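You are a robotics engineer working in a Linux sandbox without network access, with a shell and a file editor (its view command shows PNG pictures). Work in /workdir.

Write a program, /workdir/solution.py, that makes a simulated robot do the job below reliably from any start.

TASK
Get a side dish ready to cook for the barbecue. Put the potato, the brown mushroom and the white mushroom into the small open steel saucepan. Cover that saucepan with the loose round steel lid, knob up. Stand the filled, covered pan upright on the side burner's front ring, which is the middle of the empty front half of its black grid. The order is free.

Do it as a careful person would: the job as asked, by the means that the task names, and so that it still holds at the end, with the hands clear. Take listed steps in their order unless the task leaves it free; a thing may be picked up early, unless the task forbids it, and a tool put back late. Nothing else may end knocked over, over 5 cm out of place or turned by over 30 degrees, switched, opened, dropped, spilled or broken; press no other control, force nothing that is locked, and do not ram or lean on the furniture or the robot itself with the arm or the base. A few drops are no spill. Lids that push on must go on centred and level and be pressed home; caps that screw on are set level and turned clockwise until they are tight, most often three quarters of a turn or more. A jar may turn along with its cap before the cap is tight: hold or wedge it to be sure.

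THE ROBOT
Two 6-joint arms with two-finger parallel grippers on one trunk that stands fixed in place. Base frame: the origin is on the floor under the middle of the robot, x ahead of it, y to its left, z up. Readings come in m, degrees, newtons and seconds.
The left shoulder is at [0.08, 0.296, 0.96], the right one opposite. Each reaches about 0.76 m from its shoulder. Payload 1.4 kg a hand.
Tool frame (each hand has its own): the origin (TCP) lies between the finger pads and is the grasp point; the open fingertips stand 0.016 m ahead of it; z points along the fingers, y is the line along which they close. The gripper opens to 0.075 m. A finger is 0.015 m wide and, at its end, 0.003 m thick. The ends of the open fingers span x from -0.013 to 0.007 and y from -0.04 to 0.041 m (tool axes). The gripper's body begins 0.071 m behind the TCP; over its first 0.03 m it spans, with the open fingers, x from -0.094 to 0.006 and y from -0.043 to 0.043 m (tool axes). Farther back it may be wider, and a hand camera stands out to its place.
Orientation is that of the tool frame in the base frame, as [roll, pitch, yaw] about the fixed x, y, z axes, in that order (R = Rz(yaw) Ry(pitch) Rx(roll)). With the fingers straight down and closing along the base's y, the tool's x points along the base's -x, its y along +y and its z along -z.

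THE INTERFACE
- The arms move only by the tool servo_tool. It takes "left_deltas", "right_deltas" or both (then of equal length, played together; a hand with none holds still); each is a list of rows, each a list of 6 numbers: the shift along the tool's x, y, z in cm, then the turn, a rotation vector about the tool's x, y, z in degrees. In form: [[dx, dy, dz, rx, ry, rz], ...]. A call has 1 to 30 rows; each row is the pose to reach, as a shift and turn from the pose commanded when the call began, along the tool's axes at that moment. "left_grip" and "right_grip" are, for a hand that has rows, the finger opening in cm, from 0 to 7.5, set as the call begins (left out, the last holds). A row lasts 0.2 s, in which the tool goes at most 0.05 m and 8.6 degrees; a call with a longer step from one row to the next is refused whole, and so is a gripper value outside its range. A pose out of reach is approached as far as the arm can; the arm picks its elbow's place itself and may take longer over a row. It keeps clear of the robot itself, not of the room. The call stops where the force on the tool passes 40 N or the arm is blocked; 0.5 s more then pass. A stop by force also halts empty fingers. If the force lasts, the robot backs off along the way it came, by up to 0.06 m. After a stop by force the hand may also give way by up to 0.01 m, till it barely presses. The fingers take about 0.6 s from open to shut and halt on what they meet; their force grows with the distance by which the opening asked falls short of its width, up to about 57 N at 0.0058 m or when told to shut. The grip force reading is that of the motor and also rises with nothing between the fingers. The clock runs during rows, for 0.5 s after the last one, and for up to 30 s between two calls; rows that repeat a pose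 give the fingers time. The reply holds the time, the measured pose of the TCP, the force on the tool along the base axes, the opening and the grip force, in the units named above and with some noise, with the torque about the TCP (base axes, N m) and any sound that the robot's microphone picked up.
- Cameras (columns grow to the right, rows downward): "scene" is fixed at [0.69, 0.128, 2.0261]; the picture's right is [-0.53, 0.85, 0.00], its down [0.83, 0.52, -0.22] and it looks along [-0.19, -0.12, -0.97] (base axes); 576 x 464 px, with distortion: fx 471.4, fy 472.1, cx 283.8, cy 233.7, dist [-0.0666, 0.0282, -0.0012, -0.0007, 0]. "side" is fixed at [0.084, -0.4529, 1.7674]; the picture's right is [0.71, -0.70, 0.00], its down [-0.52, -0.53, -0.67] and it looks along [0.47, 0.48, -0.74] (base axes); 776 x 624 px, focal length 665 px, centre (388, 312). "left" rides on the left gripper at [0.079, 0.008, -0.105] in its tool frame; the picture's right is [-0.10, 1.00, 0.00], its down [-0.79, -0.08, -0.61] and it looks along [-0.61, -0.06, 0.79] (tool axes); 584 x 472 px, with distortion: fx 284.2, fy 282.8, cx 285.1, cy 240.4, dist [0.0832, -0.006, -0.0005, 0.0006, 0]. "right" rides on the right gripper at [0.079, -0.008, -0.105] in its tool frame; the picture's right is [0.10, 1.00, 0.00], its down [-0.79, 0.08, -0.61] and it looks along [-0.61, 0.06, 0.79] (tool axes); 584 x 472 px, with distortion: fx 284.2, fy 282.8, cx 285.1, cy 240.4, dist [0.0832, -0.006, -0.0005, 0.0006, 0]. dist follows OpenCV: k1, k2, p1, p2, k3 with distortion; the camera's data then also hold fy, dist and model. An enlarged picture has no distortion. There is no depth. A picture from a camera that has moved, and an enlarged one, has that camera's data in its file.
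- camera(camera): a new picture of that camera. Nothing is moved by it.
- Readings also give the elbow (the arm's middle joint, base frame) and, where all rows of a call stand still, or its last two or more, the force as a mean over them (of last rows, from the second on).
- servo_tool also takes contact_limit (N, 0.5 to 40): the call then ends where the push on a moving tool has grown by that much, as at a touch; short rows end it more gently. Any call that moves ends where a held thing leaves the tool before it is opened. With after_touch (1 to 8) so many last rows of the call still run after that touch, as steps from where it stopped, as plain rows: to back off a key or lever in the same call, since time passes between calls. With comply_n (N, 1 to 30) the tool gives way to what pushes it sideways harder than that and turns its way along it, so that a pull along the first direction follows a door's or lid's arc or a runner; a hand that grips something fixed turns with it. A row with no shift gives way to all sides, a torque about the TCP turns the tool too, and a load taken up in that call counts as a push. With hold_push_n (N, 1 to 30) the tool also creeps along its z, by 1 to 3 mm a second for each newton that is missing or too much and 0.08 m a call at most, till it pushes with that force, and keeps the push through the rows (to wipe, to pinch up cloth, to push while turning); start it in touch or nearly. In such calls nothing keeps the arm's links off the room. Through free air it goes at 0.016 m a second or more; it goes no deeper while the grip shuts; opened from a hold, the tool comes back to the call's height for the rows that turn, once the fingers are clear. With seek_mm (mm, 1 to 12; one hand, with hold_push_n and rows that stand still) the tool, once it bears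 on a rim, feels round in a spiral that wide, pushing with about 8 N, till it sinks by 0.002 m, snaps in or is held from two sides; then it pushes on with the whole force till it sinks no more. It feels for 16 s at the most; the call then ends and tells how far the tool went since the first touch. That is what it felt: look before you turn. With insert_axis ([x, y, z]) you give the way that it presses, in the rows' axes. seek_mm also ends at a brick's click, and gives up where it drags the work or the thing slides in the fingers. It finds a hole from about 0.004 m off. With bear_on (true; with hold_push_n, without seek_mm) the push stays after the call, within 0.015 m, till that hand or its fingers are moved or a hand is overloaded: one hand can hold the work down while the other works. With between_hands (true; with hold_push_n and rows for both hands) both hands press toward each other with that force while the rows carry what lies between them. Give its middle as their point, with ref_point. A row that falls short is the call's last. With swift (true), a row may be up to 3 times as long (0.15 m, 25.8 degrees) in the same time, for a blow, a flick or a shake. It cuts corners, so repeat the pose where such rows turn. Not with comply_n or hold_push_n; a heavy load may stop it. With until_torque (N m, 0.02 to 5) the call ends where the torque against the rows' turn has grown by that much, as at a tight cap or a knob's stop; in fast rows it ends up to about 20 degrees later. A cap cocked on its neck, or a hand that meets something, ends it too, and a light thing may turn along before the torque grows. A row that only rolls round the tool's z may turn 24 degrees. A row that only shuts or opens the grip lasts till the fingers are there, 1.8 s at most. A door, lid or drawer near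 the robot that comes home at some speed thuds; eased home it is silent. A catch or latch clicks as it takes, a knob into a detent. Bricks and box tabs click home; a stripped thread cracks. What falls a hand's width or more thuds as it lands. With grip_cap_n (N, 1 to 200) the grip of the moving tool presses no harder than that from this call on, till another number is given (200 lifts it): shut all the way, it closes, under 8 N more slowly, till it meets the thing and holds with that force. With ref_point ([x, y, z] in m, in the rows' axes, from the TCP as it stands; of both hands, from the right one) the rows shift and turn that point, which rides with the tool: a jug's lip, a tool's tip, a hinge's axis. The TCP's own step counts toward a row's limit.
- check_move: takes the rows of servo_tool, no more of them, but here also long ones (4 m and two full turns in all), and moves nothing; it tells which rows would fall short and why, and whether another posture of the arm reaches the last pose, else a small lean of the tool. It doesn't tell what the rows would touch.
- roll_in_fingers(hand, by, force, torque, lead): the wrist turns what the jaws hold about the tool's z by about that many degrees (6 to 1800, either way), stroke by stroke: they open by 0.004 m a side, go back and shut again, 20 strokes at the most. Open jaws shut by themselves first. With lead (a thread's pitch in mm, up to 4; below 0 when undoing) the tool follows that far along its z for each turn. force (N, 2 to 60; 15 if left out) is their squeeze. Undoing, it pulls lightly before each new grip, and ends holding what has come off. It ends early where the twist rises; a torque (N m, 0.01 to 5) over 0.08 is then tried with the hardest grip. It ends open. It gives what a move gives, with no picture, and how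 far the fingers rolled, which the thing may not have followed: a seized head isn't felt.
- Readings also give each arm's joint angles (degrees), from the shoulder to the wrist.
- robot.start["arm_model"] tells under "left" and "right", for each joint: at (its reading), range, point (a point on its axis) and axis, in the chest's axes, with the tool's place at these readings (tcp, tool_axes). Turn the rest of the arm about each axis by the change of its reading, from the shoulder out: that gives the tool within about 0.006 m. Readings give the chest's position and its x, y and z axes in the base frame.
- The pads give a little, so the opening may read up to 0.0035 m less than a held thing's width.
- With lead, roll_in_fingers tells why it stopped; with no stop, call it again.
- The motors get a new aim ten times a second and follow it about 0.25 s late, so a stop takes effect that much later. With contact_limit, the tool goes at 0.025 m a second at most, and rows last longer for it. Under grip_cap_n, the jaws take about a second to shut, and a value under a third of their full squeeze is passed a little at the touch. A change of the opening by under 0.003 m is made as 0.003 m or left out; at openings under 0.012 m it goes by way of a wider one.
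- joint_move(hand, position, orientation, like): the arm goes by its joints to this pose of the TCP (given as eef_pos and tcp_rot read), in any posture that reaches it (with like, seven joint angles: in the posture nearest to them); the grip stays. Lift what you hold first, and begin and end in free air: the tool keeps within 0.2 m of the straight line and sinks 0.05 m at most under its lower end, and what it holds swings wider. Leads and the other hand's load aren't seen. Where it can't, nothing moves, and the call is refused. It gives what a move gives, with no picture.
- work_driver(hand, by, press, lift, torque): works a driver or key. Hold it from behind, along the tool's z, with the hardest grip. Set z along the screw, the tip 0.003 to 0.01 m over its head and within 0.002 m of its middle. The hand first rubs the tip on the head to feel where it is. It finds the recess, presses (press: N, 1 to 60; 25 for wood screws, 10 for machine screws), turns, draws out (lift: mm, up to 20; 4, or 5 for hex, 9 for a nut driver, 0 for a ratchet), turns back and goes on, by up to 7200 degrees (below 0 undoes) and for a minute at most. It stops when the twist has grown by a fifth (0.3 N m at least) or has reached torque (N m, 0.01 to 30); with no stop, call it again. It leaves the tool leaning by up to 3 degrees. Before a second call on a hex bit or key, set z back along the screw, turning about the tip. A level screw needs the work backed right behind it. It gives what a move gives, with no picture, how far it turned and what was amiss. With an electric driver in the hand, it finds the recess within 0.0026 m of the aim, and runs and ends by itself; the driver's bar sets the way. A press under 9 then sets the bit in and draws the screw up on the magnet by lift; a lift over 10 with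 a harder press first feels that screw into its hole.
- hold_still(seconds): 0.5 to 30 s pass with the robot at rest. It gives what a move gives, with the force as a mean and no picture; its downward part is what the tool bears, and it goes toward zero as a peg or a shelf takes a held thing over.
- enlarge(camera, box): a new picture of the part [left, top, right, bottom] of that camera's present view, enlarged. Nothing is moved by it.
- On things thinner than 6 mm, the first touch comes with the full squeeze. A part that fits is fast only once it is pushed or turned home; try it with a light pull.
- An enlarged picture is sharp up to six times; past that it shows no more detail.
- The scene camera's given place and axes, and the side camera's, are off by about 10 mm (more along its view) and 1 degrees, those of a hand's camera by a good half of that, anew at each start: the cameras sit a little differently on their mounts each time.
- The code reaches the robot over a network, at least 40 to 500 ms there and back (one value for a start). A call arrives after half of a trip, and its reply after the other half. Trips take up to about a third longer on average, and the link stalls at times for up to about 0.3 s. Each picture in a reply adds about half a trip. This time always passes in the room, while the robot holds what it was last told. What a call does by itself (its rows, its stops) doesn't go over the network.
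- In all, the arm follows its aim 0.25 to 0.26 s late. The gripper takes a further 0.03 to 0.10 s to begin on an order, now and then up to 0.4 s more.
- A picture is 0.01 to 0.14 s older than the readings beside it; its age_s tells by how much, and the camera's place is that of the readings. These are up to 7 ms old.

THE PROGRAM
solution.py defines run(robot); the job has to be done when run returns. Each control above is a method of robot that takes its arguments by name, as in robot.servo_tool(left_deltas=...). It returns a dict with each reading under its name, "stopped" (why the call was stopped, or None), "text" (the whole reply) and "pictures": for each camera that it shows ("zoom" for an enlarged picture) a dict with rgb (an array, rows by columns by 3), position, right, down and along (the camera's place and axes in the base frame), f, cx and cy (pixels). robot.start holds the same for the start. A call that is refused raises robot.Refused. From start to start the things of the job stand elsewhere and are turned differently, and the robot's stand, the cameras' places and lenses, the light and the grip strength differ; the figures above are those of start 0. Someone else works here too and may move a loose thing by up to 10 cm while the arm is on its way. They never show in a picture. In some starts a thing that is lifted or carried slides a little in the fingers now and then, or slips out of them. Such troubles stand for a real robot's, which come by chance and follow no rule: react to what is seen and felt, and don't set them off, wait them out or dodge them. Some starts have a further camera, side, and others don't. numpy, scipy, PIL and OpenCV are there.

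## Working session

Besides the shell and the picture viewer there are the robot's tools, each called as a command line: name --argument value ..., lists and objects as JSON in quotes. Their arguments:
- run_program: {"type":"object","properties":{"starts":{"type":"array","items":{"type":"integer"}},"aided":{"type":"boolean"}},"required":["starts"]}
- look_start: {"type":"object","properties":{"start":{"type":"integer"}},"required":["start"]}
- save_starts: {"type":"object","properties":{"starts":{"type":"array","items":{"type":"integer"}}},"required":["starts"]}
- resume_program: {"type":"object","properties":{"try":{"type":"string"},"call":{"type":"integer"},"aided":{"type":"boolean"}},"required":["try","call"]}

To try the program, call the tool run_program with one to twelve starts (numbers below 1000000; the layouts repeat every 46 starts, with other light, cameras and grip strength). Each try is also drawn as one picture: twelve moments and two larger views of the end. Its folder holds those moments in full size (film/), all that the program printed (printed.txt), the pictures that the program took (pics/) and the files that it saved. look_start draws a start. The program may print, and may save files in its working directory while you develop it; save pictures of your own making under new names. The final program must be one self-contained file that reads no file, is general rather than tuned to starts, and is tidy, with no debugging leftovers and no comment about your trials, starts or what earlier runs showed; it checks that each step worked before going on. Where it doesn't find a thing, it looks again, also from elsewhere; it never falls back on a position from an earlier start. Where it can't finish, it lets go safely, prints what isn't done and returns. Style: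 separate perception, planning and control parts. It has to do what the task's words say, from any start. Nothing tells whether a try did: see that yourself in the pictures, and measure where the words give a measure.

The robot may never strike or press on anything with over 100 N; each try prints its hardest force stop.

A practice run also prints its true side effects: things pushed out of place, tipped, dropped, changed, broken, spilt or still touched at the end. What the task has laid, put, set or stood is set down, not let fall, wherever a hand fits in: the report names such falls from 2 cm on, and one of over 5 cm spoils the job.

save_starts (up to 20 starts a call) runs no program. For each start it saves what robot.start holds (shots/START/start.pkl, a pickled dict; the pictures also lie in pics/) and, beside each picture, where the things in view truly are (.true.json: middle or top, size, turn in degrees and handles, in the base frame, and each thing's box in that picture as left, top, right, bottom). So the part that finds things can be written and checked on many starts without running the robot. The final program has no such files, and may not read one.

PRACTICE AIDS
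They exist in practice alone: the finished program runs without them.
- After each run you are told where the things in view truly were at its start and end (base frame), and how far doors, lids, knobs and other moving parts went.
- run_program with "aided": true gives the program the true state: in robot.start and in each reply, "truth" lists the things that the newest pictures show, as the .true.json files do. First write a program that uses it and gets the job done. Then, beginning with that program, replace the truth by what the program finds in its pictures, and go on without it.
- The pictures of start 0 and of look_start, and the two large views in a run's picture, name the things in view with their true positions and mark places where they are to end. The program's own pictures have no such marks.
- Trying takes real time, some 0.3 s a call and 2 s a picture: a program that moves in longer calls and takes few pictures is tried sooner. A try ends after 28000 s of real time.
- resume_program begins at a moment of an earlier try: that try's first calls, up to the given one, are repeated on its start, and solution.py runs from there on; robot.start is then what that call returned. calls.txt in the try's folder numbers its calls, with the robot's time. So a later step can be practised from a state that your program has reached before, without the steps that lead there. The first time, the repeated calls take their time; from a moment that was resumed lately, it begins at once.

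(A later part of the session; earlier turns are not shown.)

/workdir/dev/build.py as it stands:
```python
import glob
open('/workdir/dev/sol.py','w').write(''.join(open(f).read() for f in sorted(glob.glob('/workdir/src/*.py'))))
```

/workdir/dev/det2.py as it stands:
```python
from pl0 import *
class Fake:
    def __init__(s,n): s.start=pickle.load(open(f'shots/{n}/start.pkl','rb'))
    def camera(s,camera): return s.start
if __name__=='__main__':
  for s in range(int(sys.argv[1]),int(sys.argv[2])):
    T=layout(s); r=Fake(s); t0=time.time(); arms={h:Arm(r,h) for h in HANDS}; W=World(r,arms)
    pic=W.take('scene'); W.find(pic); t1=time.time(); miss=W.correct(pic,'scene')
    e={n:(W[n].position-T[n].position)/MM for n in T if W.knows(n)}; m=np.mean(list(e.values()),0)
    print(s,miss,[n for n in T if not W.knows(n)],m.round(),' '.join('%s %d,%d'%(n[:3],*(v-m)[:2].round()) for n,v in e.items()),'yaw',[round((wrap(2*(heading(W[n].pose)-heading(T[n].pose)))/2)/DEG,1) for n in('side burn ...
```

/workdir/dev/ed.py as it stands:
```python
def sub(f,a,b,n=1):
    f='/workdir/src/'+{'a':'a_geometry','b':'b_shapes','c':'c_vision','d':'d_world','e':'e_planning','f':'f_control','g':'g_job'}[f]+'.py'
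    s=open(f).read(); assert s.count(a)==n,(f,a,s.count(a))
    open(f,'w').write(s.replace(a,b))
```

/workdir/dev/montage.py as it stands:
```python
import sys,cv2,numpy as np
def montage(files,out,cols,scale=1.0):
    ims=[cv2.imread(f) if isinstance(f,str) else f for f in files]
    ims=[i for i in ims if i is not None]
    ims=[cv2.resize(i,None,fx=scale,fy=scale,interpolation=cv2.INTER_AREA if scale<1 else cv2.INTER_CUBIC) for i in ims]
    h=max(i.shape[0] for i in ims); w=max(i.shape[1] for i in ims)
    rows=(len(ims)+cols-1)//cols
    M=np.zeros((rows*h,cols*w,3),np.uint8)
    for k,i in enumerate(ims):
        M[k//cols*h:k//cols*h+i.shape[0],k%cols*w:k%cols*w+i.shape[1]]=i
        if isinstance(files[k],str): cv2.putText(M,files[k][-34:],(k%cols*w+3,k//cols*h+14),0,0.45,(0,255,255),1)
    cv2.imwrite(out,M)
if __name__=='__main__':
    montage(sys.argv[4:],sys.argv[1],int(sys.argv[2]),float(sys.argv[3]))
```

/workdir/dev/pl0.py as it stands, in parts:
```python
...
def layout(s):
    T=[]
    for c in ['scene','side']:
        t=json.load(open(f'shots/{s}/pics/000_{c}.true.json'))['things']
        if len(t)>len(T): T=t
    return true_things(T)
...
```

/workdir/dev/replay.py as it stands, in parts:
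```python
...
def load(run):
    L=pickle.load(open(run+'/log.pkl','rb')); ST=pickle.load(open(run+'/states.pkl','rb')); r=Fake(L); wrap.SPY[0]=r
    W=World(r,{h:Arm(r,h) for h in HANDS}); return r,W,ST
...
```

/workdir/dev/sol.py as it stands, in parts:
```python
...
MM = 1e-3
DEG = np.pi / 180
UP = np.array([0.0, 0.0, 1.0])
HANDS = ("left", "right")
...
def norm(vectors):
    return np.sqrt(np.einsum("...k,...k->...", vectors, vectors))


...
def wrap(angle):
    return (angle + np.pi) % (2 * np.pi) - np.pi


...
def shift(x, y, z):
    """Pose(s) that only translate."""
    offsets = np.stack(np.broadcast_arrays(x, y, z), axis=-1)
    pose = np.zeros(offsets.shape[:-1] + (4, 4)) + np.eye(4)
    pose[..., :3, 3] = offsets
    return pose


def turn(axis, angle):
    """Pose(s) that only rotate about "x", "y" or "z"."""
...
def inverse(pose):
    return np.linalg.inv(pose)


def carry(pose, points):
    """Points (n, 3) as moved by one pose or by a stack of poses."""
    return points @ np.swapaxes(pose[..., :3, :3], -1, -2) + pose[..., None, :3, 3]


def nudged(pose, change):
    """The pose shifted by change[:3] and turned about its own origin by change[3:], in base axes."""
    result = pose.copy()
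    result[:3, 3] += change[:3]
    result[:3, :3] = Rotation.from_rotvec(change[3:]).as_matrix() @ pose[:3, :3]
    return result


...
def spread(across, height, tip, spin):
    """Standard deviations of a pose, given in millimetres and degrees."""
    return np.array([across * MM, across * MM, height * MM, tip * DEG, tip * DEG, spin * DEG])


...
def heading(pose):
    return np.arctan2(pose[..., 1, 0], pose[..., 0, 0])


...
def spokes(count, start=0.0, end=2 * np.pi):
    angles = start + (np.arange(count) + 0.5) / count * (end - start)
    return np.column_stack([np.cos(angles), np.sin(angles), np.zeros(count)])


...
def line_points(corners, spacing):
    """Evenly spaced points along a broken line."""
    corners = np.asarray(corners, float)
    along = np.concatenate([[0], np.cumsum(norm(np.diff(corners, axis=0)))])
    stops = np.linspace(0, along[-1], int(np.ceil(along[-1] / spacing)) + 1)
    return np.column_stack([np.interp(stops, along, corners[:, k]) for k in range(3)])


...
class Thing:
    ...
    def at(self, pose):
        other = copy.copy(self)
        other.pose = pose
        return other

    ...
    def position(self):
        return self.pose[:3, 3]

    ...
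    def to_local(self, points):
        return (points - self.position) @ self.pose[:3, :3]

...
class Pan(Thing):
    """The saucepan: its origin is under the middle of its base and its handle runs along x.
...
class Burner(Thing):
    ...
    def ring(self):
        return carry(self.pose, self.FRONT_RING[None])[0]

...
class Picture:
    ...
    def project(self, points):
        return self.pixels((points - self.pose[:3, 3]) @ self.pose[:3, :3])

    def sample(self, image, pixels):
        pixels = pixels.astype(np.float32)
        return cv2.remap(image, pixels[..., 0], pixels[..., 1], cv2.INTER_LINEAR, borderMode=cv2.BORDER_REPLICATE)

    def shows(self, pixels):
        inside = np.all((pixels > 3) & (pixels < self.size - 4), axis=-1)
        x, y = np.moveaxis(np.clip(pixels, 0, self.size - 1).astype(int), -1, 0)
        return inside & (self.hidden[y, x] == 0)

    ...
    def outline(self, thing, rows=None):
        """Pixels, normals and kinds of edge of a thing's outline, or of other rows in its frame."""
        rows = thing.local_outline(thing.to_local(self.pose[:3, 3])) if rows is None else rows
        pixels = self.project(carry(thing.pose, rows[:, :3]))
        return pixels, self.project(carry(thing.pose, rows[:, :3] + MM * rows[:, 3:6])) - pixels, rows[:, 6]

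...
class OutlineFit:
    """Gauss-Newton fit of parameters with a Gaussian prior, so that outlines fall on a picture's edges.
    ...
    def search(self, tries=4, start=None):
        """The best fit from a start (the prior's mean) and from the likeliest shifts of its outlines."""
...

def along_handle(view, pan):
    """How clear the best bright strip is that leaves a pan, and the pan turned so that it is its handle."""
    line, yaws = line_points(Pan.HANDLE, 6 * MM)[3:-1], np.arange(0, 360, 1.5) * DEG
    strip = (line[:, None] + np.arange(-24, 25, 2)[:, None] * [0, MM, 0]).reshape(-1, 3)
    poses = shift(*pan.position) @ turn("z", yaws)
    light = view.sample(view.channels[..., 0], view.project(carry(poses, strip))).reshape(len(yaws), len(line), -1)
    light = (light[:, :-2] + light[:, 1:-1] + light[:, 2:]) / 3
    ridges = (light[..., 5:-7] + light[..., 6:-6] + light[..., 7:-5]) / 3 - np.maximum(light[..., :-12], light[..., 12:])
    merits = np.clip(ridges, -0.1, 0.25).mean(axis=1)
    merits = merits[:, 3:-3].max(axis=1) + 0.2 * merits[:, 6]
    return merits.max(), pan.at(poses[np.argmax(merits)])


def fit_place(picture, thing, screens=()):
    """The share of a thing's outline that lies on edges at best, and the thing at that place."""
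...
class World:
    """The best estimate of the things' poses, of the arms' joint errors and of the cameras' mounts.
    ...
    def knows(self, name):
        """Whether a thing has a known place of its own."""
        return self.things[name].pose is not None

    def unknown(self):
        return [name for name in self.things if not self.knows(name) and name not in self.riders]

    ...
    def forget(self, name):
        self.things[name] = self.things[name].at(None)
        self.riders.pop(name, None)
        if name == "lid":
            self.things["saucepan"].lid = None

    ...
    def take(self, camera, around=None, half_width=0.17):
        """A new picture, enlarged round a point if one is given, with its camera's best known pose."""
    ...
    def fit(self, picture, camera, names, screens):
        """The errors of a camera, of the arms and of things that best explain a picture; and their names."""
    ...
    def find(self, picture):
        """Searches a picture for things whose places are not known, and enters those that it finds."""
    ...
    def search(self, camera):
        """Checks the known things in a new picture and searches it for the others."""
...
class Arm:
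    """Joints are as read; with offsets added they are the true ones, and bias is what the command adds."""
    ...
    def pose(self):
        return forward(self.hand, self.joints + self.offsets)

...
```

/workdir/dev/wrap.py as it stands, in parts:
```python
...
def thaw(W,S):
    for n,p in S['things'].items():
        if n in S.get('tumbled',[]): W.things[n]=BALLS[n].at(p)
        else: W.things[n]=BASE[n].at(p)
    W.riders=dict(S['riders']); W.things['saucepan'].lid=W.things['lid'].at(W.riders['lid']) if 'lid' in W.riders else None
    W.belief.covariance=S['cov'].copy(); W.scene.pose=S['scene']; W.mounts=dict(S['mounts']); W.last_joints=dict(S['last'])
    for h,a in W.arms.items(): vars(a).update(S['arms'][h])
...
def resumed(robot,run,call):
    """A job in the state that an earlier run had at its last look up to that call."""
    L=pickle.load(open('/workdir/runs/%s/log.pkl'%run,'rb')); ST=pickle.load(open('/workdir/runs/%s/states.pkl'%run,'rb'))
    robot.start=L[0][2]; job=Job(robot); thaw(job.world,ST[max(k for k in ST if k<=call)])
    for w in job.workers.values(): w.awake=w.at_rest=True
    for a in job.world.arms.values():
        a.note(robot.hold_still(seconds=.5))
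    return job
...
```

save_starts --starts '[46,47,48,49,50,51,52,53,54,55,56,57,58,59,60,65,68,69,71,72]'

```text
shots/46: start.pkl, pics/000_scene.true.json, pics/000_right.true.json, pics/000_left.true.json, pics/000_side.true.json
shots/47: start.pkl, pics/000_scene.true.json, pics/000_right.true.json, pics/000_left.true.json, pics/000_side.true.json
shots/48: start.pkl, pics/000_scene.true.json, pics/000_right.true.json, pics/000_left.true.json, pics/000_side.true.json
shots/49: start.pkl, pics/000_scene.true.json, pics/000_right.true.json, pics/000_left.true.json, pics/000_side.true.json
shots/50: start.pkl, pics/000_scene.true.json, pics/000_right.true.json, pics/000_left.true.json, pics/000_side.true.json
shots/51: start.pkl, pics/000_scene.true.json, pics/000_right.true.json, pics/000_left.true.json, pics/000_side.true.json
shots/52: start.pkl, pics/000_scene.true.json, pics/000_right.true.json, pics/000_left.true.json, pics/000_side.true.json
shots/53: start.pkl, pics/000_scene.true.json, pics/000_right.true.json, pics/000_left.true.json, pics/000_side.true.json
shots/54: start.pkl, pics/000_scene.true.json, pics/000_right.true.json, pics/000_left.true.json, pics/000_side.true.json
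shots/55: start.pkl, pics/000_scene.true.json, pics/000_right.true.json, pics/000_left.true.json, pics/000_side.true.json
shots/56: start.pkl, pics/000_scene.true.json, pics/000_right.true.json, pics/000_left.true.json, pics/000_side.true.json
shots/57: start.pkl, pics/000_scene.true.json, pics/000_right.true.json, pics/000_left.true.json, pics/000_side.true.json
shots/58: start.pkl, pics/000_scene.true.json, pics/000_right.true.json, pics/000_left.true.json, pics/000_side.true.json
shots/59: start.pkl, pics/000_scene.true.json, pics/000_right.true.json, pics/000_left.true.json, pics/000_side.true.json
shots/60: start.pkl, pics/000_scene.true.json, pics/000_right.true.json, pics/000_left.true.json, pics/000_side.true.json
shots/65: start.pkl, pics/000_scene.true.json, pics/000_right.true.json, pics/000_left.true.json, pics/000_side.true.json
shots/68: start.pkl, pics/000_scene.true.json, pics/000_right.true.json, pics/000_left.true.json, pics/000_side.true.json
shots/69: start.pkl, pics/000_scene.true.json, pics/000_right.true.json, pics/000_left.true.json, pics/000_side.true.json
shots/71: start.pkl, pics/000_scene.true.json, pics/000_right.true.json, pics/000_left.true.json, pics/000_side.true.json
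shots/72: start.pkl, pics/000_scene.true.json, pics/000_right.true.json, pics/000_left.true.json, pics/000_side.true.json
```

```bash
cd /workdir
ls dev
```

```text
__pycache__
bias.py
build.py
cal10.pkl
calls.py
carries.py
chain.py
det0.py
det1.py
det2.py
det3.py
det4.py
det5.py
det6.py
ed.py
err1.py
err2.py
fing0.py
fing1.py
fit0.py
fit1.py
grips.py
griptrace.py
gx.py
kin0.py
lib.py
lidfit.py
lidtrace.py
meas1.py
meas2.py
montage.py
moves.py
near.py
neg.py
ortho.py
panfit.py
pantrace.py
path.py
pl0.py
pl1.py
pl2.py
pl3.py
pl4.py
pl5.py
radial.py
reach1.py
reach2.py
replay.py
slides.py
sol.py
sol_v056.py
stiff.py
stub.py
sweep.py
t_lift.py
t_margin.py
t_replay.py
t_split.py
table.py
trace.py
util.py
wrap.py
```

save_starts --starts '[92,93,94,95,96,97,98,99,100,101,102,103,104,105,106,107,108,109,110,111]'

```text
shots/92: start.pkl, pics/000_scene.true.json, pics/000_right.true.json, pics/000_left.true.json, pics/000_side.true.json
shots/93: start.pkl, pics/000_scene.true.json, pics/000_right.true.json, pics/000_left.true.json, pics/000_side.true.json
shots/94: start.pkl, pics/000_scene.true.json, pics/000_right.true.json, pics/000_left.true.json, pics/000_side.true.json
shots/95: start.pkl, pics/000_scene.true.json, pics/000_right.true.json, pics/000_left.true.json, pics/000_side.true.json
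shots/96: start.pkl, pics/000_scene.true.json, pics/000_right.true.json, pics/000_left.true.json, pics/000_side.true.json
shots/97: start.pkl, pics/000_scene.true.json, pics/000_right.true.json, pics/000_left.true.json, pics/000_side.true.json
shots/98: start.pkl, pics/000_scene.true.json, pics/000_right.true.json, pics/000_left.true.json, pics/000_side.true.json
shots/99: start.pkl, pics/000_scene.true.json, pics/000_right.true.json, pics/000_left.true.json, pics/000_side.true.json
shots/100: start.pkl, pics/000_scene.true.json, pics/000_right.true.json, pics/000_left.true.json, pics/000_side.true.json
shots/101: start.pkl, pics/000_scene.true.json, pics/000_right.true.json, pics/000_left.true.json, pics/000_side.true.json
shots/102: start.pkl, pics/000_scene.true.json, pics/000_right.true.json, pics/000_left.true.json, pics/000_side.true.json
shots/103: start.pkl, pics/000_scene.true.json, pics/000_right.true.json, pics/000_left.true.json, pics/000_side.true.json
shots/104: start.pkl, pics/000_scene.true.json, pics/000_right.true.json, pics/000_left.true.json, pics/000_side.true.json
shots/105: start.pkl, pics/000_scene.true.json, pics/000_right.true.json, pics/000_left.true.json, pics/000_side.true.json
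shots/106: start.pkl, pics/000_scene.true.json, pics/000_right.true.json, pics/000_left.true.json, pics/000_side.true.json
shots/107: start.pkl, pics/000_scene.true.json, pics/000_right.true.json, pics/000_left.true.json, pics/000_side.true.json
shots/108: start.pkl, pics/000_scene.true.json, pics/000_right.true.json, pics/000_left.true.json, pics/000_side.true.json
shots/109: start.pkl, pics/000_scene.true.json, pics/000_right.true.json, pics/000_left.true.json, pics/000_side.true.json
shots/110: start.pkl, pics/000_scene.true.json, pics/000_right.true.json, pics/000_left.true.json, pics/000_side.true.json
shots/111: start.pkl, pics/000_scene.true.json, pics/000_right.true.json, pics/000_left.true.json, pics/000_side.true.json
```

save_starts --starts '[112,113,114,115,116,117,118,119,120,121,122,123,124,125,126,127,138,139,140,141]'

```text
shots/112: start.pkl, pics/000_scene.true.json, pics/000_right.true.json, pics/000_left.true.json, pics/000_side.true.json
shots/113: start.pkl, pics/000_scene.true.json, pics/000_right.true.json, pics/000_left.true.json, pics/000_side.true.json
shots/114: start.pkl, pics/000_scene.true.json, pics/000_right.true.json, pics/000_left.true.json, pics/000_side.true.json
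shots/115: start.pkl, pics/000_scene.true.json, pics/000_right.true.json, pics/000_left.true.json, pics/000_side.true.json
shots/116: start.pkl, pics/000_scene.true.json, pics/000_right.true.json, pics/000_left.true.json, pics/000_side.true.json
shots/117: start.pkl, pics/000_scene.true.json, pics/000_right.true.json, pics/000_left.true.json, pics/000_side.true.json
shots/118: start.pkl, pics/000_scene.true.json, pics/000_right.true.json, pics/000_left.true.json, pics/000_side.true.json
shots/119: start.pkl, pics/000_scene.true.json, pics/000_right.true.json, pics/000_left.true.json, pics/000_side.true.json
shots/120: start.pkl, pics/000_scene.true.json, pics/000_right.true.json, pics/000_left.true.json, pics/000_side.true.json
shots/121: start.pkl, pics/000_scene.true.json, pics/000_right.true.json, pics/000_left.true.json, pics/000_side.true.json
shots/122: start.pkl, pics/000_scene.true.json, pics/000_right.true.json, pics/000_left.true.json, pics/000_side.true.json
shots/123: start.pkl, pics/000_scene.true.json, pics/000_right.true.json, pics/000_left.true.json, pics/000_side.true.json
shots/124: start.pkl, pics/000_scene.true.json, pics/000_right.true.json, pics/000_left.true.json, pics/000_side.true.json
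shots/125: start.pkl, pics/000_scene.true.json, pics/000_right.true.json, pics/000_left.true.json, pics/000_side.true.json
shots/126: start.pkl, pics/000_scene.true.json, pics/000_right.true.json, pics/000_left.true.json, pics/000_side.true.json
shots/127: start.pkl, pics/000_scene.true.json, pics/000_right.true.json, pics/000_left.true.json, pics/000_side.true.json
shots/138: start.pkl, pics/000_scene.true.json, pics/000_right.true.json, pics/000_left.true.json, pics/000_side.true.json
shots/139: start.pkl, pics/000_scene.true.json, pics/000_right.true.json, pics/000_left.true.json, pics/000_side.true.json
shots/140: start.pkl, pics/000_scene.true.json, pics/000_right.true.json, pics/000_left.true.json, pics/000_side.true.json
shots/141: start.pkl, pics/000_scene.true.json, pics/000_right.true.json, pics/000_left.true.json, pics/000_side.true.json
```

save_starts --starts '[142,143,144,145,146,147,148,149,150,151,152,153,154,155,156,157,158,159,160,161]'

```text
shots/142: start.pkl, pics/000_scene.true.json, pics/000_right.true.json, pics/000_left.true.json, pics/000_side.true.json
shots/143: start.pkl, pics/000_scene.true.json, pics/000_right.true.json, pics/000_left.true.json, pics/000_side.true.json
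shots/144: start.pkl, pics/000_scene.true.json, pics/000_right.true.json, pics/000_left.true.json, pics/000_side.true.json
shots/145: start.pkl, pics/000_scene.true.json, pics/000_right.true.json, pics/000_left.true.json, pics/000_side.true.json
shots/146: start.pkl, pics/000_scene.true.json, pics/000_right.true.json, pics/000_left.true.json, pics/000_side.true.json
shots/147: start.pkl, pics/000_scene.true.json, pics/000_right.true.json, pics/000_left.true.json, pics/000_side.true.json
shots/148: start.pkl, pics/000_scene.true.json, pics/000_right.true.json, pics/000_left.true.json, pics/000_side.true.json
shots/149: start.pkl, pics/000_scene.true.json, pics/000_right.true.json, pics/000_left.true.json, pics/000_side.true.json
shots/150: start.pkl, pics/000_scene.true.json, pics/000_right.true.json, pics/000_left.true.json, pics/000_side.true.json
shots/151: start.pkl, pics/000_scene.true.json, pics/000_right.true.json, pics/000_left.true.json, pics/000_side.true.json
shots/152: start.pkl, pics/000_scene.true.json, pics/000_right.true.json, pics/000_left.true.json, pics/000_side.true.json
shots/153: start.pkl, pics/000_scene.true.json, pics/000_right.true.json, pics/000_left.true.json, pics/000_side.true.json
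shots/154: start.pkl, pics/000_scene.true.json, pics/000_right.true.json, pics/000_left.true.json, pics/000_side.true.json
shots/155: start.pkl, pics/000_scene.true.json, pics/000_right.true.json, pics/000_left.true.json, pics/000_side.true.json
shots/156: start.pkl, pics/000_scene.true.json, pics/000_right.true.json, pics/000_left.true.json, pics/000_side.true.json
shots/157: start.pkl, pics/000_scene.true.json, pics/000_right.true.json, pics/000_left.true.json, pics/000_side.true.json
shots/158: start.pkl, pics/000_scene.true.json, pics/000_right.true.json, pics/000_left.true.json, pics/000_side.true.json
shots/159: start.pkl, pics/000_scene.true.json, pics/000_right.true.json, pics/000_left.true.json, pics/000_side.true.json
shots/160: start.pkl, pics/000_scene.true.json, pics/000_right.true.json, pics/000_left.true.json, pics/000_side.true.json
shots/161: start.pkl, pics/000_scene.true.json, pics/000_right.true.json, pics/000_left.true.json, pics/000_side.true.json
```

save_starts --starts '[162,163,164,165,166,167,168,169,170,171,172,173,184,185,186,187,188,189,190,191]'

```text
shots/162: start.pkl, pics/000_scene.true.json, pics/000_right.true.json, pics/000_left.true.json, pics/000_side.true.json
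shots/163: start.pkl, pics/000_scene.true.json, pics/000_right.true.json, pics/000_left.true.json, pics/000_side.true.json
shots/164: start.pkl, pics/000_scene.true.json, pics/000_right.true.json, pics/000_left.true.json, pics/000_side.true.json
shots/165: start.pkl, pics/000_scene.true.json, pics/000_right.true.json, pics/000_left.true.json, pics/000_side.true.json
shots/166: start.pkl, pics/000_scene.true.json, pics/000_right.true.json, pics/000_left.true.json, pics/000_side.true.json
shots/167: start.pkl, pics/000_scene.true.json, pics/000_right.true.json, pics/000_left.true.json, pics/000_side.true.json
shots/168: start.pkl, pics/000_scene.true.json, pics/000_right.true.json, pics/000_left.true.json, pics/000_side.true.json
shots/169: start.pkl, pics/000_scene.true.json, pics/000_right.true.json, pics/000_left.true.json, pics/000_side.true.json
shots/170: start.pkl, pics/000_scene.true.json, pics/000_right.true.json, pics/000_left.true.json, pics/000_side.true.json
shots/171: start.pkl, pics/000_scene.true.json, pics/000_right.true.json, pics/000_left.true.json, pics/000_side.true.json
shots/172: start.pkl, pics/000_scene.true.json, pics/000_right.true.json, pics/000_left.true.json, pics/000_side.true.json
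shots/173: start.pkl, pics/000_scene.true.json, pics/000_right.true.json, pics/000_left.true.json, pics/000_side.true.json
shots/184: start.pkl, pics/000_scene.true.json, pics/000_right.true.json, pics/000_left.true.json, pics/000_side.true.json
shots/185: start.pkl, pics/000_scene.true.json, pics/000_right.true.json, pics/000_left.true.json, pics/000_side.true.json
shots/186: start.pkl, pics/000_scene.true.json, pics/000_right.true.json, pics/000_left.true.json, pics/000_side.true.json
shots/187: start.pkl, pics/000_scene.true.json, pics/000_right.true.json, pics/000_left.true.json, pics/000_side.true.json
shots/188: start.pkl, pics/000_scene.true.json, pics/000_right.true.json, pics/000_left.true.json, pics/000_side.true.json
shots/189: start.pkl, pics/000_scene.true.json, pics/000_right.true.json, pics/000_left.true.json, pics/000_side.true.json
shots/190: start.pkl, pics/000_scene.true.json, pics/000_right.true.json, pics/000_left.true.json, pics/000_side.true.json
shots/191: start.pkl, pics/000_scene.true.json, pics/000_right.true.json, pics/000_left.true.json, pics/000_side.true.json
```

```bash
cd /workdir && cat dev/det6.py; cat dev/util.py | head -40
```

```text
from det2 import *
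import sol
old=sol.fit_place; C=[]
def fp(pic,t,*a): o=old(pic,t,*a); C.append(o); return o
sol.fit_place=fp
for s in range(int(sys.argv[1]),int(sys.argv[2])):
    T=layout(s); r=Fake(s); arms={h:Arm(r,h) for h in HANDS}; W=World(r,arms); C.clear()
    pic=W.take('scene'); W.find(pic); out=[]
    for n in T:
        c=[(norm(t.position-T[n].position)<.045,sup) for sup,t in C if t.name==n]
        out.append('%s %2d/%2d%s'%(n[:3],100*max([v for g,v in c if g]+[0]),100*max([v for g,v in c if not g]+[0]),' ' if W.knows(n) and norm(W[n].position-T[n].position)<.045 else '!'))
    print('%2d'%s,' '.join(sorted(out)),'%.1f'%(wrap(heading(W['saucepan'].pose)-heading(T['saucepan'].pose))/DEG) if W.knows('saucepan') else '')
import sys,pickle; sys.path.insert(0,'/workdir/dev')
from sol import *
from montage import montage
np.set_printoptions(precision=2,suppress=True,linewidth=170)
U6=np.r_[[MM]*3,[DEG]*3]
def rd(d,h):
    T=shift(*d[h+'_eef_pos']); T[:3,:3]=Rotation.from_euler('xyz',d[h+'_tcp_rot'],degrees=True).as_matrix(); return T
def true_things(T):
    W=make_things(); out={}; ms=[t for t in T if t['name']=='mushroom']
    for t in T:
        n=t['name']
        if n=='potato': out[n]=W[n].resting(*t['centre'][:2],t['yaw']*DEG)
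        if n=='small saucepan lid': out['lid']=W['lid'].resting(*t['centre'][:2])
        if n=='small saucepan':
            y=t['yaw']*DEG; out['saucepan']=W['saucepan'].resting(t['centre'][0]-.093*np.cos(y),t['centre'][1]-.093*np.sin(y),y)
        if n=='front ring':
            y=(t['yaw']+90)*DEG; c=t['top']-turn('z',y)[:3,:3]@[-.1747,-.010,0]; out['side burner']=W['side burner'].resting(*c[:2],y)
    ms.sort(key=lambda t:t['centre'][0])
    for t,n in zip(ms,['brown mushroom','white mushroom']): out[n]=W[n].resting(*t['centre'][:2])
    return out
def dots(pic,px,gamma=1.0,col=(0,255,0),im=None):
    if im is None: im=(255*(pic.rgb[...,::-1]/255.)**gamma).astype(np.uint8).copy()
    for u in px:
        if np.abs(u).max()<3000: cv2.circle(im,(int(round(u[0])),int(round(u[1]))),1,col,-1)
    return im
```

```bash
cd /workdir && head -20 dev/det2.py; cat > dev/det7.py <<'E'
"""First-survey detection on the saved start pictures: lists every start where a thing is missed or misplaced."""
from det2 import *
import sol,os,multiprocessing as mp
cv2.setNumThreads(1)
def one(s):
    T=layout(s%46); r=Fake(s); arms={h:Arm(r,h) for h in HANDS}; W=World(r,arms)
    pic=W.take('scene'); W.find(pic); out=[]
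    for n in T:
        vis=pic.shows(pic.outline(T[n])[0]).mean()
        if not W.knows(n): out.append('%s missed(v%d)'%(n[:3],100*vis))
        elif norm(W[n].spot-T[n].spot)>.05: out.append('%s WRONG(v%d)'%(n[:3],100*vis))
        elif n=='saucepan' and abs(wrap(heading(W[n].pose)-heading(T[n].pose)))>8*DEG: out.append('pan YAW')
    return s,out
if __name__=='__main__':
    S=sorted(int(d) for d in os.listdir('/workdir/shots'))
    for s,out in mp.Pool(2).imap(one,S):
        if out: print(s,' '.join(out),end=' | ')
    print(len(S))
E
cd dev && OMP_NUM_THREADS=1 timeout 570 python3 det7.py
```

```text
from pl0 import *
class Fake:
    def __init__(s,n): s.start=pickle.load(open(f'shots/{n}/start.pkl','rb'))
    def camera(s,camera): return s.start
if __name__=='__main__':
  for s in range(int(sys.argv[1]),int(sys.argv[2])):
    T=layout(s); r=Fake(s); t0=time.time(); arms={h:Arm(r,h) for h in HANDS}; W=World(r,arms)
    pic=W.take('scene'); W.find(pic); t1=time.time(); miss=W.correct(pic,'scene')
    e={n:(W[n].position-T[n].position)/MM for n in T if W.knows(n)}; m=np.mean(list(e.values()),0)
    print(s,miss,[n for n in T if not W.knows(n)],m.round(),' '.join('%s %d,%d'%(n[:3],*(v-m)[:2].round()) for n,v in e.items()),'yaw',[round((wrap(2*(heading(W[n].pose)-heading(T[n].pose)))/2)/DEG,1) for n in('side burner','saucepan','potato') if W.knows(n)],round(t1-t0,1),round(time.time()-t1,1))multiprocessing.pool.RemoteTraceback: 
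"""
Traceback (most recent call last):
  File "/workdir/dev/det7.py", line 6, in one
    T=layout(s%46); r=Fake(s); arms={h:Arm(r,h) for h in HANDS}; W=World(r,arms)
  File "/workdir/dev/pl0.py", line 6, in layout
    t=json.load(open(f'shots/{s}/pics/000_{c}.true.json'))['things']
                ~~~~^^^^^^^^^^^^^^^^^^^^^^^^^^^^^^^^^^^^^
FileNotFoundError: [Errno 2] No such file or directory: 'shots/0/pics/000_scene.true.json'
"""

The above exception was the direct cause of the following exception:

Traceback (most recent call last):
  File "/workdir/dev/det7.py", line 16, in <module>
    for s,out in mp.Pool(2).imap(one,S):
                 ~~~~~~~~~~~~~~~^^^^^^^
FileNotFoundError: [Errno 2] No such file or directory: 'shots/0/pics/000_scene.true.json'
```

```bash
cd /workdir && OMP_NUM_THREADS=1 timeout 570 python3 dev/det7.py
```

```text
58 sau WRONG(v100) lid WRONG(v100) | 94 sid WRONG(v88) whi missed(v100) | 100 sau missed(v100) | 105 lid WRONG(v100) | 119 pot WRONG(v100) lid WRONG(v100) | 120 sau WRONG(v100) | 164 sau missed(v100) | 185 sau missed(v100) | 136
```

```bash
cd /workdir && cat > dev/det8.py <<'E'
from det2 import *
import sol
ims=[]
for s in map(int,sys.argv[1:]):
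    T=layout(s%46); r=Fake(s); arms={h:Arm(r,h) for h in HANDS}; W=World(r,arms)
    pic=W.take('scene'); W.find(pic); im=pic.rgb[...,::-1].copy()
    for n in W.things:
        if W.knows(n):
            u=pic.project(W[n].spot); cv2.putText(im,n[0].upper() if n!='side burner' else 'G',(int(u[0])-4,int(u[1])+4),0,.4,(0,0,255),1)
    c=pic.project(np.array([.6,-.02,.92])).astype(int); im=cv2.copyMakeBorder(im,200,200,200,200,0)[c[1]+200-170:c[1]+200+170,c[0]+200-190:c[0]+200+190].copy()
    cv2.putText(im,str(s),(5,15),0,.5,(0,255,255),1); ims.append(im)
while len(ims)%4: ims.append(ims[0]*0)
cv2.imwrite('/tmp/v.png',np.vstack([np.hstack(ims[k:k+4]) for k in range(0,len(ims),4)]))
E
python3 dev/det8.py 58 94 100 105 119 120 164 185
```

```text
(no output)
```

View /tmp/v.png

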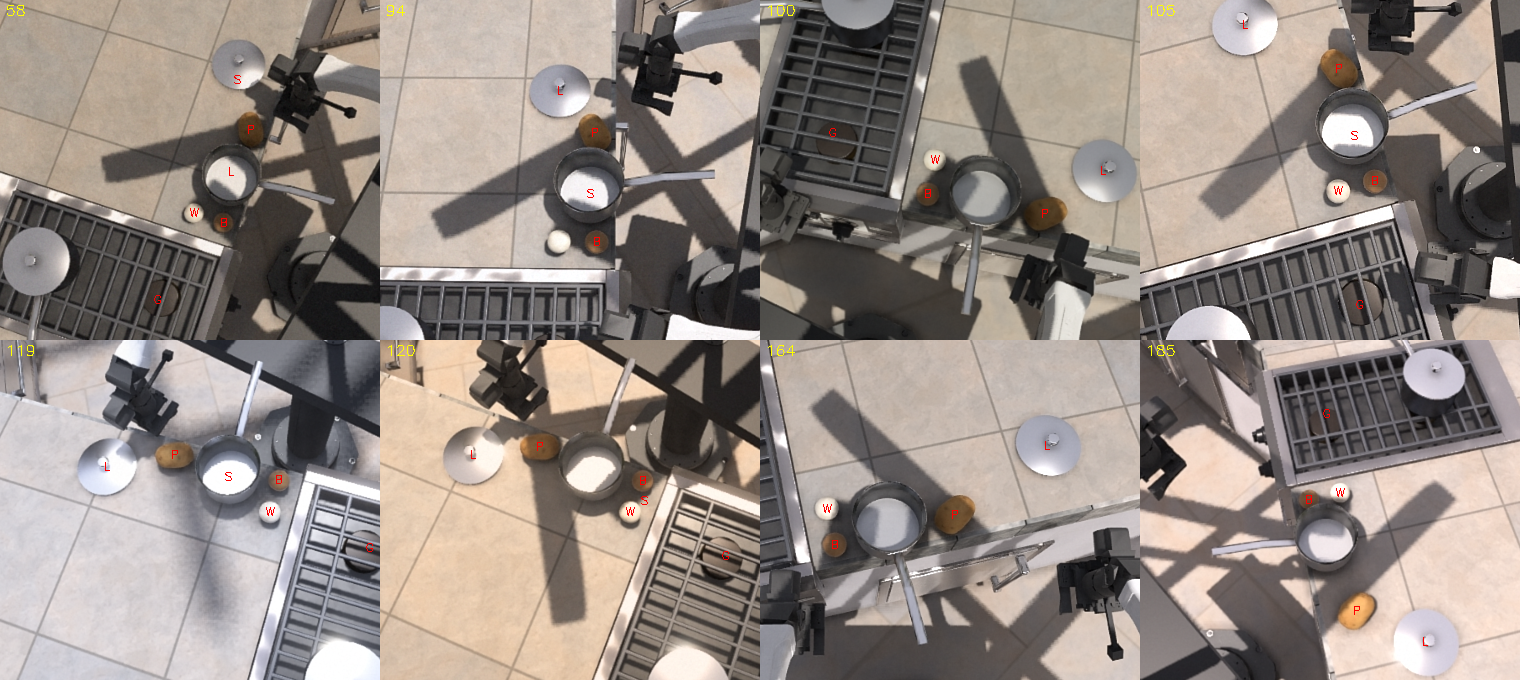

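```bash
cd /workdir && sed -n '/^def ring_edge/,/^def /p' src/b_shapes.py; grep -n "ANY_EDGE.*=" src/*.py | head -2; cat dev/pl0.py | head -16; cat > dev/det9.py <<'E'
from det2 import *
import sol
rows=[]
for s in (0,3,58,100,120,164,185,94,105):
    T=layout(s); r=Fake(s); W=World(r,{h:Arm(r,h) for h in HANDS}); pic=W.take('scene'); pan=T['saucepan']
    eye=inverse(pic.pose); f=OutlineFit(pic,[pan],lambda c:[eye@nudged(pan.pose,c)],np.diag(spread(20,12,.5,2)**2)); fit=f.search(8); pan=pan.at(nudged(pan.pose,fit.parameters))
    e=pan.to_local(pic.pose[:3,3]); a=np.arctan2(e[1],e[0])+np.pi; R=np.arange(52,76,1.5)
    pts=np.array([[[q*MM*np.cos(a+t),q*MM*np.sin(a+t),.003] for q in R] for t in np.linspace(-.9,.9,15)])
    v=pic.sample(pic.channels[...,0],pic.project(carry(pan.pose,pts.reshape(-1,3)).reshape(pts.shape))).mean(0); g=-np.diff(v)
    print(s,'sup %.2f'%fit.support[0],'edge r %.1f'%((R[1:]-.75)@np.maximum(g,0)**3/np.sum(np.maximum(g,0)**3)),'step %.2f'%(v[2]-v[-4]),e.round(2))
E
python3 dev/det9.py
```

```text
def ring_edge(radius, height, eye, count, cue=ANY_EDGE, facing=0.0, half_arc=np.pi):
    """A level circle about the z axis, or an arc of it that is centred `facing` from the eye's side."""
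    middle = np.arctan2(eye[1], eye[0]) + facing
    rays = spokes(count, middle - half_arc, middle + half_arc)
    return edge(radius * rays + height * UP, np.cross(UP, rays), rays, eye, cue)


def line_edge(start, end, outward, eye, count, cue=ANY_EDGE):
src/b_shapes.py:8:ANY_EDGE, BROWN_INSIDE, DARK_INSIDE, BRIGHT_INSIDE, SHADOW_OUTSIDE = range(5)
src/b_shapes.py:35:def ring_edge(radius, height, eye, count, cue=ANY_EDGE, facing=0.0, half_arc=np.pi):
from util import *
import json,time
def layout(s):
    T=[]
    for c in ['scene','side']:
        t=json.load(open(f'shots/{s}/pics/000_{c}.true.json'))['things']
        if len(t)>len(T): T=t
    return true_things(T)
def grasp(c,P): return shift(*c)@tool_turn(P[:,0],P[:,1],P[:,2])@shift(-P[:,3],0,-P[:,4])
LOW=np.array([-2,0,-2.1,-8*MM,-10*MM]);HIGH=np.array([2,1.5,2.1,0,9*MM])
def report(h,G,op,obs):
    q,room=solve_joints(h,G); b,r=Gripper.body_balls()
    return 'room %.0f fing %.0f body %.0f bank %.0f'%(room/MM,clearance(carry(G,Gripper.finger_points(op)),obs)/MM,clearance(carry(G,b),obs,r)/MM,np.arcsin(G[2,1])/DEG)
if __name__=='__main__':
  for s in range(36):
    W=layout(s); t0=time.time(); out=[]
0 sup 0.78 edge r 64.5 step 0.55 [-0.19 -0.15  1.09]
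3 sup 0.81 edge r 65.5 step 0.69 [ 0.06 -0.31  1.08]
58 sup 0.72 edge r 67.9 step 0.64 [ 0.07 -0.27  1.13]
100 sup 0.71 edge r 69.1 step 0.52 [ 0.28 -0.1   1.09]
120 sup 0.74 edge r 62.8 step 0.43 [-0.27 -0.2   1.09]
164 sup 0.74 edge r 69.1 step 0.47 [ 0.29 -0.11  1.08]
185 sup 0.67 edge r 68.3 step 0.36 [0.09 0.34 1.12]
94 sup 0.77 edge r 65.3 step 0.66 [ 0.05 -0.38  1.04]
105 sup 0.75 edge r 67.8 step 0.53 [-0.04 -0.31  1.09]
```

```bash
cd /workdir && PYTHONPATH=dev python3 - <<'E'
from ed import sub
sub('c','''    """How clear the best bright strip is that leaves a pan, and the pan turned so that it is its handle."""
    line, yaws = line_points(Pan.HANDLE, 6 * MM)[3:-1], np.arange(0, 360, 1.5) * DEG
    strip = (line[:, None] + np.arange(-24, 25, 2)[:, None] * [0, MM, 0]).reshape(-1, 3)
    poses = shift(*pan.position) @ turn("z", yaws)
    light = view.sample(view.channels[..., 0], view.project(carry(poses, strip))).reshape(len(yaws), len(line), -1)
    light = (light[:, :-2] + light[:, 1:-1] + light[:, 2:]) / 3
    ridges = (light[..., 5:-7] + light[..., 6:-6] + light[..., 7:-5]) / 3 - np.maximum(light[..., :-12], light[..., 12:])
    merits = np.clip(ridges, -0.1, 0.25).mean(axis=1)
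    merits = merits[:, 3:-3].max(axis=1) + 0.2 * merits[:, 6]
    return merits.max(), pan.at(poses[np.argmax(merits)])
''','''    """How clear the best strip of steel is that leaves a pan, and the pan turned so that it is its handle.

    Steel is brighter or else bluer than what lies on both sides of it.
    """
    line, yaws = line_points(Pan.HANDLE, 6 * MM)[3:-1], np.arange(0, 360, 1.5) * DEG
    strip = (line[:, None] + np.arange(-24, 25, 2)[:, None] * [0, MM, 0]).reshape(-1, 3)
    poses = shift(*pan.position) @ turn("z", yaws)
    steel = view.sample(view.channels, view.project(carry(poses, strip))).reshape(len(yaws), len(line), -1, 2) * [1, -2]
    steel = (steel[:, :-2] + steel[:, 1:-1] + steel[:, 2:]) / 3
    middles = (steel[:, :, 5:-7] + steel[:, :, 6:-6] + steel[:, :, 7:-5]) / 3
    ridges = (middles - np.maximum(steel[:, :, :-12], steel[:, :, 12:])).max(axis=-1)
    merits = np.clip(ridges, -0.1, 0.25).mean(axis=1)
    merits = merits[:, 3:-3].max(axis=1) + 0.2 * merits[:, 6]
    return merits.max(), pan.at(poses[np.argmax(merits)])


def wall_contrast(view, pan):
    """How much darker an open pan's far wall is than the floor before it, from 0 to 0.3."""
    eye = pan.to_local(view.pose[:3, 3])
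    rays = spokes(24, -1.2, 1.2) @ turn("z", np.arctan2(-eye[1], -eye[0]))[:3, :3].T
    rings = np.array([(Pan.BORE - 0.012) * rays, Pan.BORE * rays + 0.55 * Pan.HEIGHT * UP])
    floor, wall = view.sample(view.channels[..., 0], view.project(carry(pan.pose, rings.reshape(-1, 3))).reshape(2, -1, 2))
    return np.clip(floor - wall, 0, 0.3).mean()
''')
E
python3 dev/build.py; cat > dev/det10.py <<'E'
"""Pan candidates in saved starts and in logged overviews: support, handle, wall for the true and the false ones."""
from det2 import *
import sol,os,glob,multiprocessing as mp
from wrap import thaw
import wrap as WR
for cls,n in ((sol.World,'match'),(sol.World,'take')): pass
cv2.setNumThreads(1)
class Rep:
    def __init__(s,start,reply): s.start=start; s.reply=reply
    def camera(s,camera): return s.reply
def true_pan(T):
    t=[t for t in T if t['name']=='small saucepan']
    if not t or t[0]['tilt']>2: return None
    t=t[0]; y=t['yaw']*DEG; return np.r_[np.array(t['centre'][:2])-.093*np.array([np.cos(y),np.sin(y)]),y]
def samples(key):
    if isinstance(key,int):
        r=Fake(key); W=World(r,{h:Arm(r,h) for h in HANDS}); p=layout(key)['saucepan']; yield str(key),W,np.r_[p.position[:2],heading(p.pose)]
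    else:
        L=pickle.load(open(key+'/log.pkl','rb')); ST=pickle.load(open(key+'/states.pkl','rb')); seen=set()
        for k in sorted(ST):
            if L[k][0]=='camera' and L[k][1]['camera']=='scene' and not any(a['load'] for a in ST[k]['arms'].values()):
                tp=true_pan(L[k][2].get('truth',[])); sig=(len(ST[k]['riders']),tp is not None and tp[1]>.2,ST[k]['things']['lid'] is not None and ST[k]['things']['lid'][2,3]>.98)
                if tp is None or sig in seen or sig[0] in(0,2) or sig[2]: continue
                seen.add(sig); r=Rep(L[0][2],L[k][2]); W=World(r,{h:Arm(r,h) for h in HANDS}); thaw(W,ST[k]); W.forget('saucepan')
                yield '%s:%d:r%d'%(key[5:].replace('start',''),k,sig[0]),W,tp
def one(key):
    out=[]
    for name,W,tp in samples(key):
        C=[]; ah=PLAIN['along_handle']; fp=PLAIN['fit_place']; last={}
        def ah2(v,p): o=ah(v,p); last['h']=o[0]; last['v']=v; return o
        def fp2(pic,t,*a):
            o=fp(pic,t,*a)
            if isinstance(t,Pan): C.append((norm(o[1].position[:2]-tp[:2])<.06,abs(wrap(heading(o[1].pose)-tp[2]))/DEG,o[0],last['h'],wall_contrast(last['v'],o[1]),o[1].position[2]>.93))
            return o
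        sol.along_handle=ah2; sol.fit_place=fp2
        pic=PLAIN['take'](W,'scene'); W.find(pic)
        ok=W.knows('saucepan') and norm(W['saucepan'].position[:2]-tp[:2])<.06 and abs(wrap(heading(W['saucepan'].pose)-tp[2]))<8*DEG
        out.append((name,ok,C,W.unknown()))
    return out
import importlib.util
spec=importlib.util.spec_from_file_location('plain','/workdir/dev/sol.py')
PLAIN={'along_handle':sol.along_handle,'fit_place':sol.fit_place.__closure__[1].cell_contents,'take':sol.World.take.__closure__[1].cell_contents}
if __name__=='__main__':
    keys=sorted(int(d) for d in os.listdir('shots'))+[r for r in sorted(glob.glob('runs/05[457]_*')) if r[-2:]!='58']
    R=[x for o in mp.Pool(2).imap(one,keys) for x in o]; pickle.dump(R,open('/tmp/det10.pkl','wb'))
    print(len(R),'bad:',[(n,u) for n,ok,C,u in R if not ok or u])
E
OMP_NUM_THREADS=1 timeout 575 python3 dev/det10.py
```

```text
214 bad: [('94', ['white mushroom']), ('120', []), ('054_6:157:r3', []), ('054_6:240:r4', [])]
```

```bash
cd /workdir && cat > /tmp/a.py <<'E'
import pickle,numpy as np
R=pickle.load(open('/tmp/det10.pkl','rb'))
pc=lambda v:np.round(np.percentile(v,[0,2,10,50,90,98,100]),2)
for label,sel in (('empty',lambda n:':' not in n),('filled',lambda n:n[-2:] in('r1','r3')),('lid',lambda n:n[-2:]=='r4')):
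    T=np.array([max([c for c in C if c[0]],key=lambda c:c[2]) for n,ok,C,u in R if sel(n) and any(c[0] for c in C)]); F=np.array([c for n,ok,C,u in R if sel(n) for c in C if not c[0]])
    print(label,len(T),sum(sel(r[0]) for r in R),'yawerr',pc(T[:,1]))
    for k,nm in ((2,'sup'),(3,'handle'),(4,'wall')): print('  ',nm,'true',pc(T[:,k]),'false',pc(F[:,k]))
    for w in (0,.5,1): m=lambda X:X[:,2]+X[:,3]+w*X[:,4]; print('   sum',w,'true',pc(m(T)),'false',pc(m(F)))
for n,ok,C,u in R:
    if not ok: print(n,np.round(C,2).tolist())
E
python3 /tmp/a.py
```

```text
empty 135 136 yawerr [0.01 0.04 0.11 0.57 1.58 4.97 5.47]
   sup true [0.51 0.56 0.68 0.76 0.83 0.85 0.88] false [0.17 0.35 0.4  0.54 0.69 0.81 0.86]
   handle true [0.12 0.17 0.21 0.28 0.3  0.3  0.3 ] false [0.01 0.02 0.03 0.08 0.22 0.27 0.3 ]
   wall true [0.17 0.25 0.29 0.3  0.3  0.3  0.3 ] false [0.   0.   0.01 0.09 0.17 0.2  0.23]
   sum 0 true [0.71 0.8  0.94 1.02 1.11 1.14 1.18] false [0.39 0.47 0.54 0.64 0.76 0.92 0.99]
   sum 0.5 true [0.86 0.94 1.08 1.17 1.26 1.29 1.33] false [0.45 0.51 0.56 0.69 0.83 0.96 1.04]
   sum 1 true [1.01 1.09 1.23 1.32 1.41 1.44 1.48] false [0.47 0.52 0.59 0.73 0.89 1.   1.09]
filled 54 54 yawerr [0.04 0.06 0.19 0.95 1.99 5.52 5.69]
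   sup true [0.46 0.55 0.65 0.73 0.79 0.81 0.83] false [0.26 0.32 0.36 0.43 0.5  0.53 0.54]
   handle true [0.13 0.14 0.18 0.29 0.3  0.3  0.3 ] false [0.1  0.11 0.13 0.2  0.27 0.29 0.3 ]
   wall true [0.08 0.09 0.12 0.26 0.3  0.3  0.3 ] false [0.   0.   0.03 0.1  0.17 0.21 0.23]
   sum 0 true [0.69 0.75 0.88 1.02 1.09 1.11 1.13] false [0.42 0.48 0.5  0.6  0.77 0.8  0.81]
   sum 0.5 true [0.79 0.87 0.97 1.11 1.23 1.25 1.27] false [0.5  0.51 0.52 0.66 0.84 0.86 0.87]
   sum 1 true [0.9  0.99 1.06 1.22 1.36 1.4  1.4 ] false [0.52 0.52 0.57 0.71 0.91 0.93 0.94]
lid 24 24 yawerr [8.0000e-02 8.0000e-02 9.0000e-02 7.5000e-01 2.5600e+00 9.6280e+01
 1.7602e+02]
   sup true [0.64 0.68 0.74 0.79 0.82 0.86 0.86] false [0.17 0.2  0.26 0.37 0.46 0.48 0.48]
   handle true [0.15 0.15 0.2  0.26 0.3  0.3  0.3 ] false [0.08 0.08 0.12 0.17 0.23 0.24 0.29]
   wall true [0.   0.   0.01 0.04 0.08 0.1  0.11] false [0.01 0.02 0.03 0.1  0.18 0.19 0.19]
   sum 0 true [0.8  0.86 0.96 1.04 1.11 1.14 1.16] false [0.33 0.35 0.38 0.55 0.66 0.71 0.72]
   sum 0.5 true [0.84 0.9  0.99 1.07 1.12 1.15 1.17] false [0.35 0.36 0.43 0.6  0.72 0.78 0.79]
   sum 1 true [0.87 0.92 1.01 1.08 1.13 1.15 1.17] false [0.37 0.38 0.48 0.64 0.79 0.85 0.87]
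120 [[0.0, 92.53, 0.46, 0.18, 0.08, 0.0], [0.0, 16.18, 0.62, 0.08, 0.23, 0.0], [0.0, 91.89, 0.51, 0.25, 0.12, 0.0]]
054_6:157:r3 [[1.0, 5.57, 0.46, 0.23, 0.21, 0.0], [0.0, 93.78, 0.45, 0.29, 0.18, 0.0], [0.0, 97.82, 0.41, 0.18, 0.2, 0.0]]
054_6:240:r4 [[1.0, 176.02, 0.64, 0.16, 0.07, 1.0], [0.0, 172.26, 0.46, 0.2, 0.19, 0.0], [0.0, 173.41, 0.45, 0.12, 0.17, 0.0]]
```

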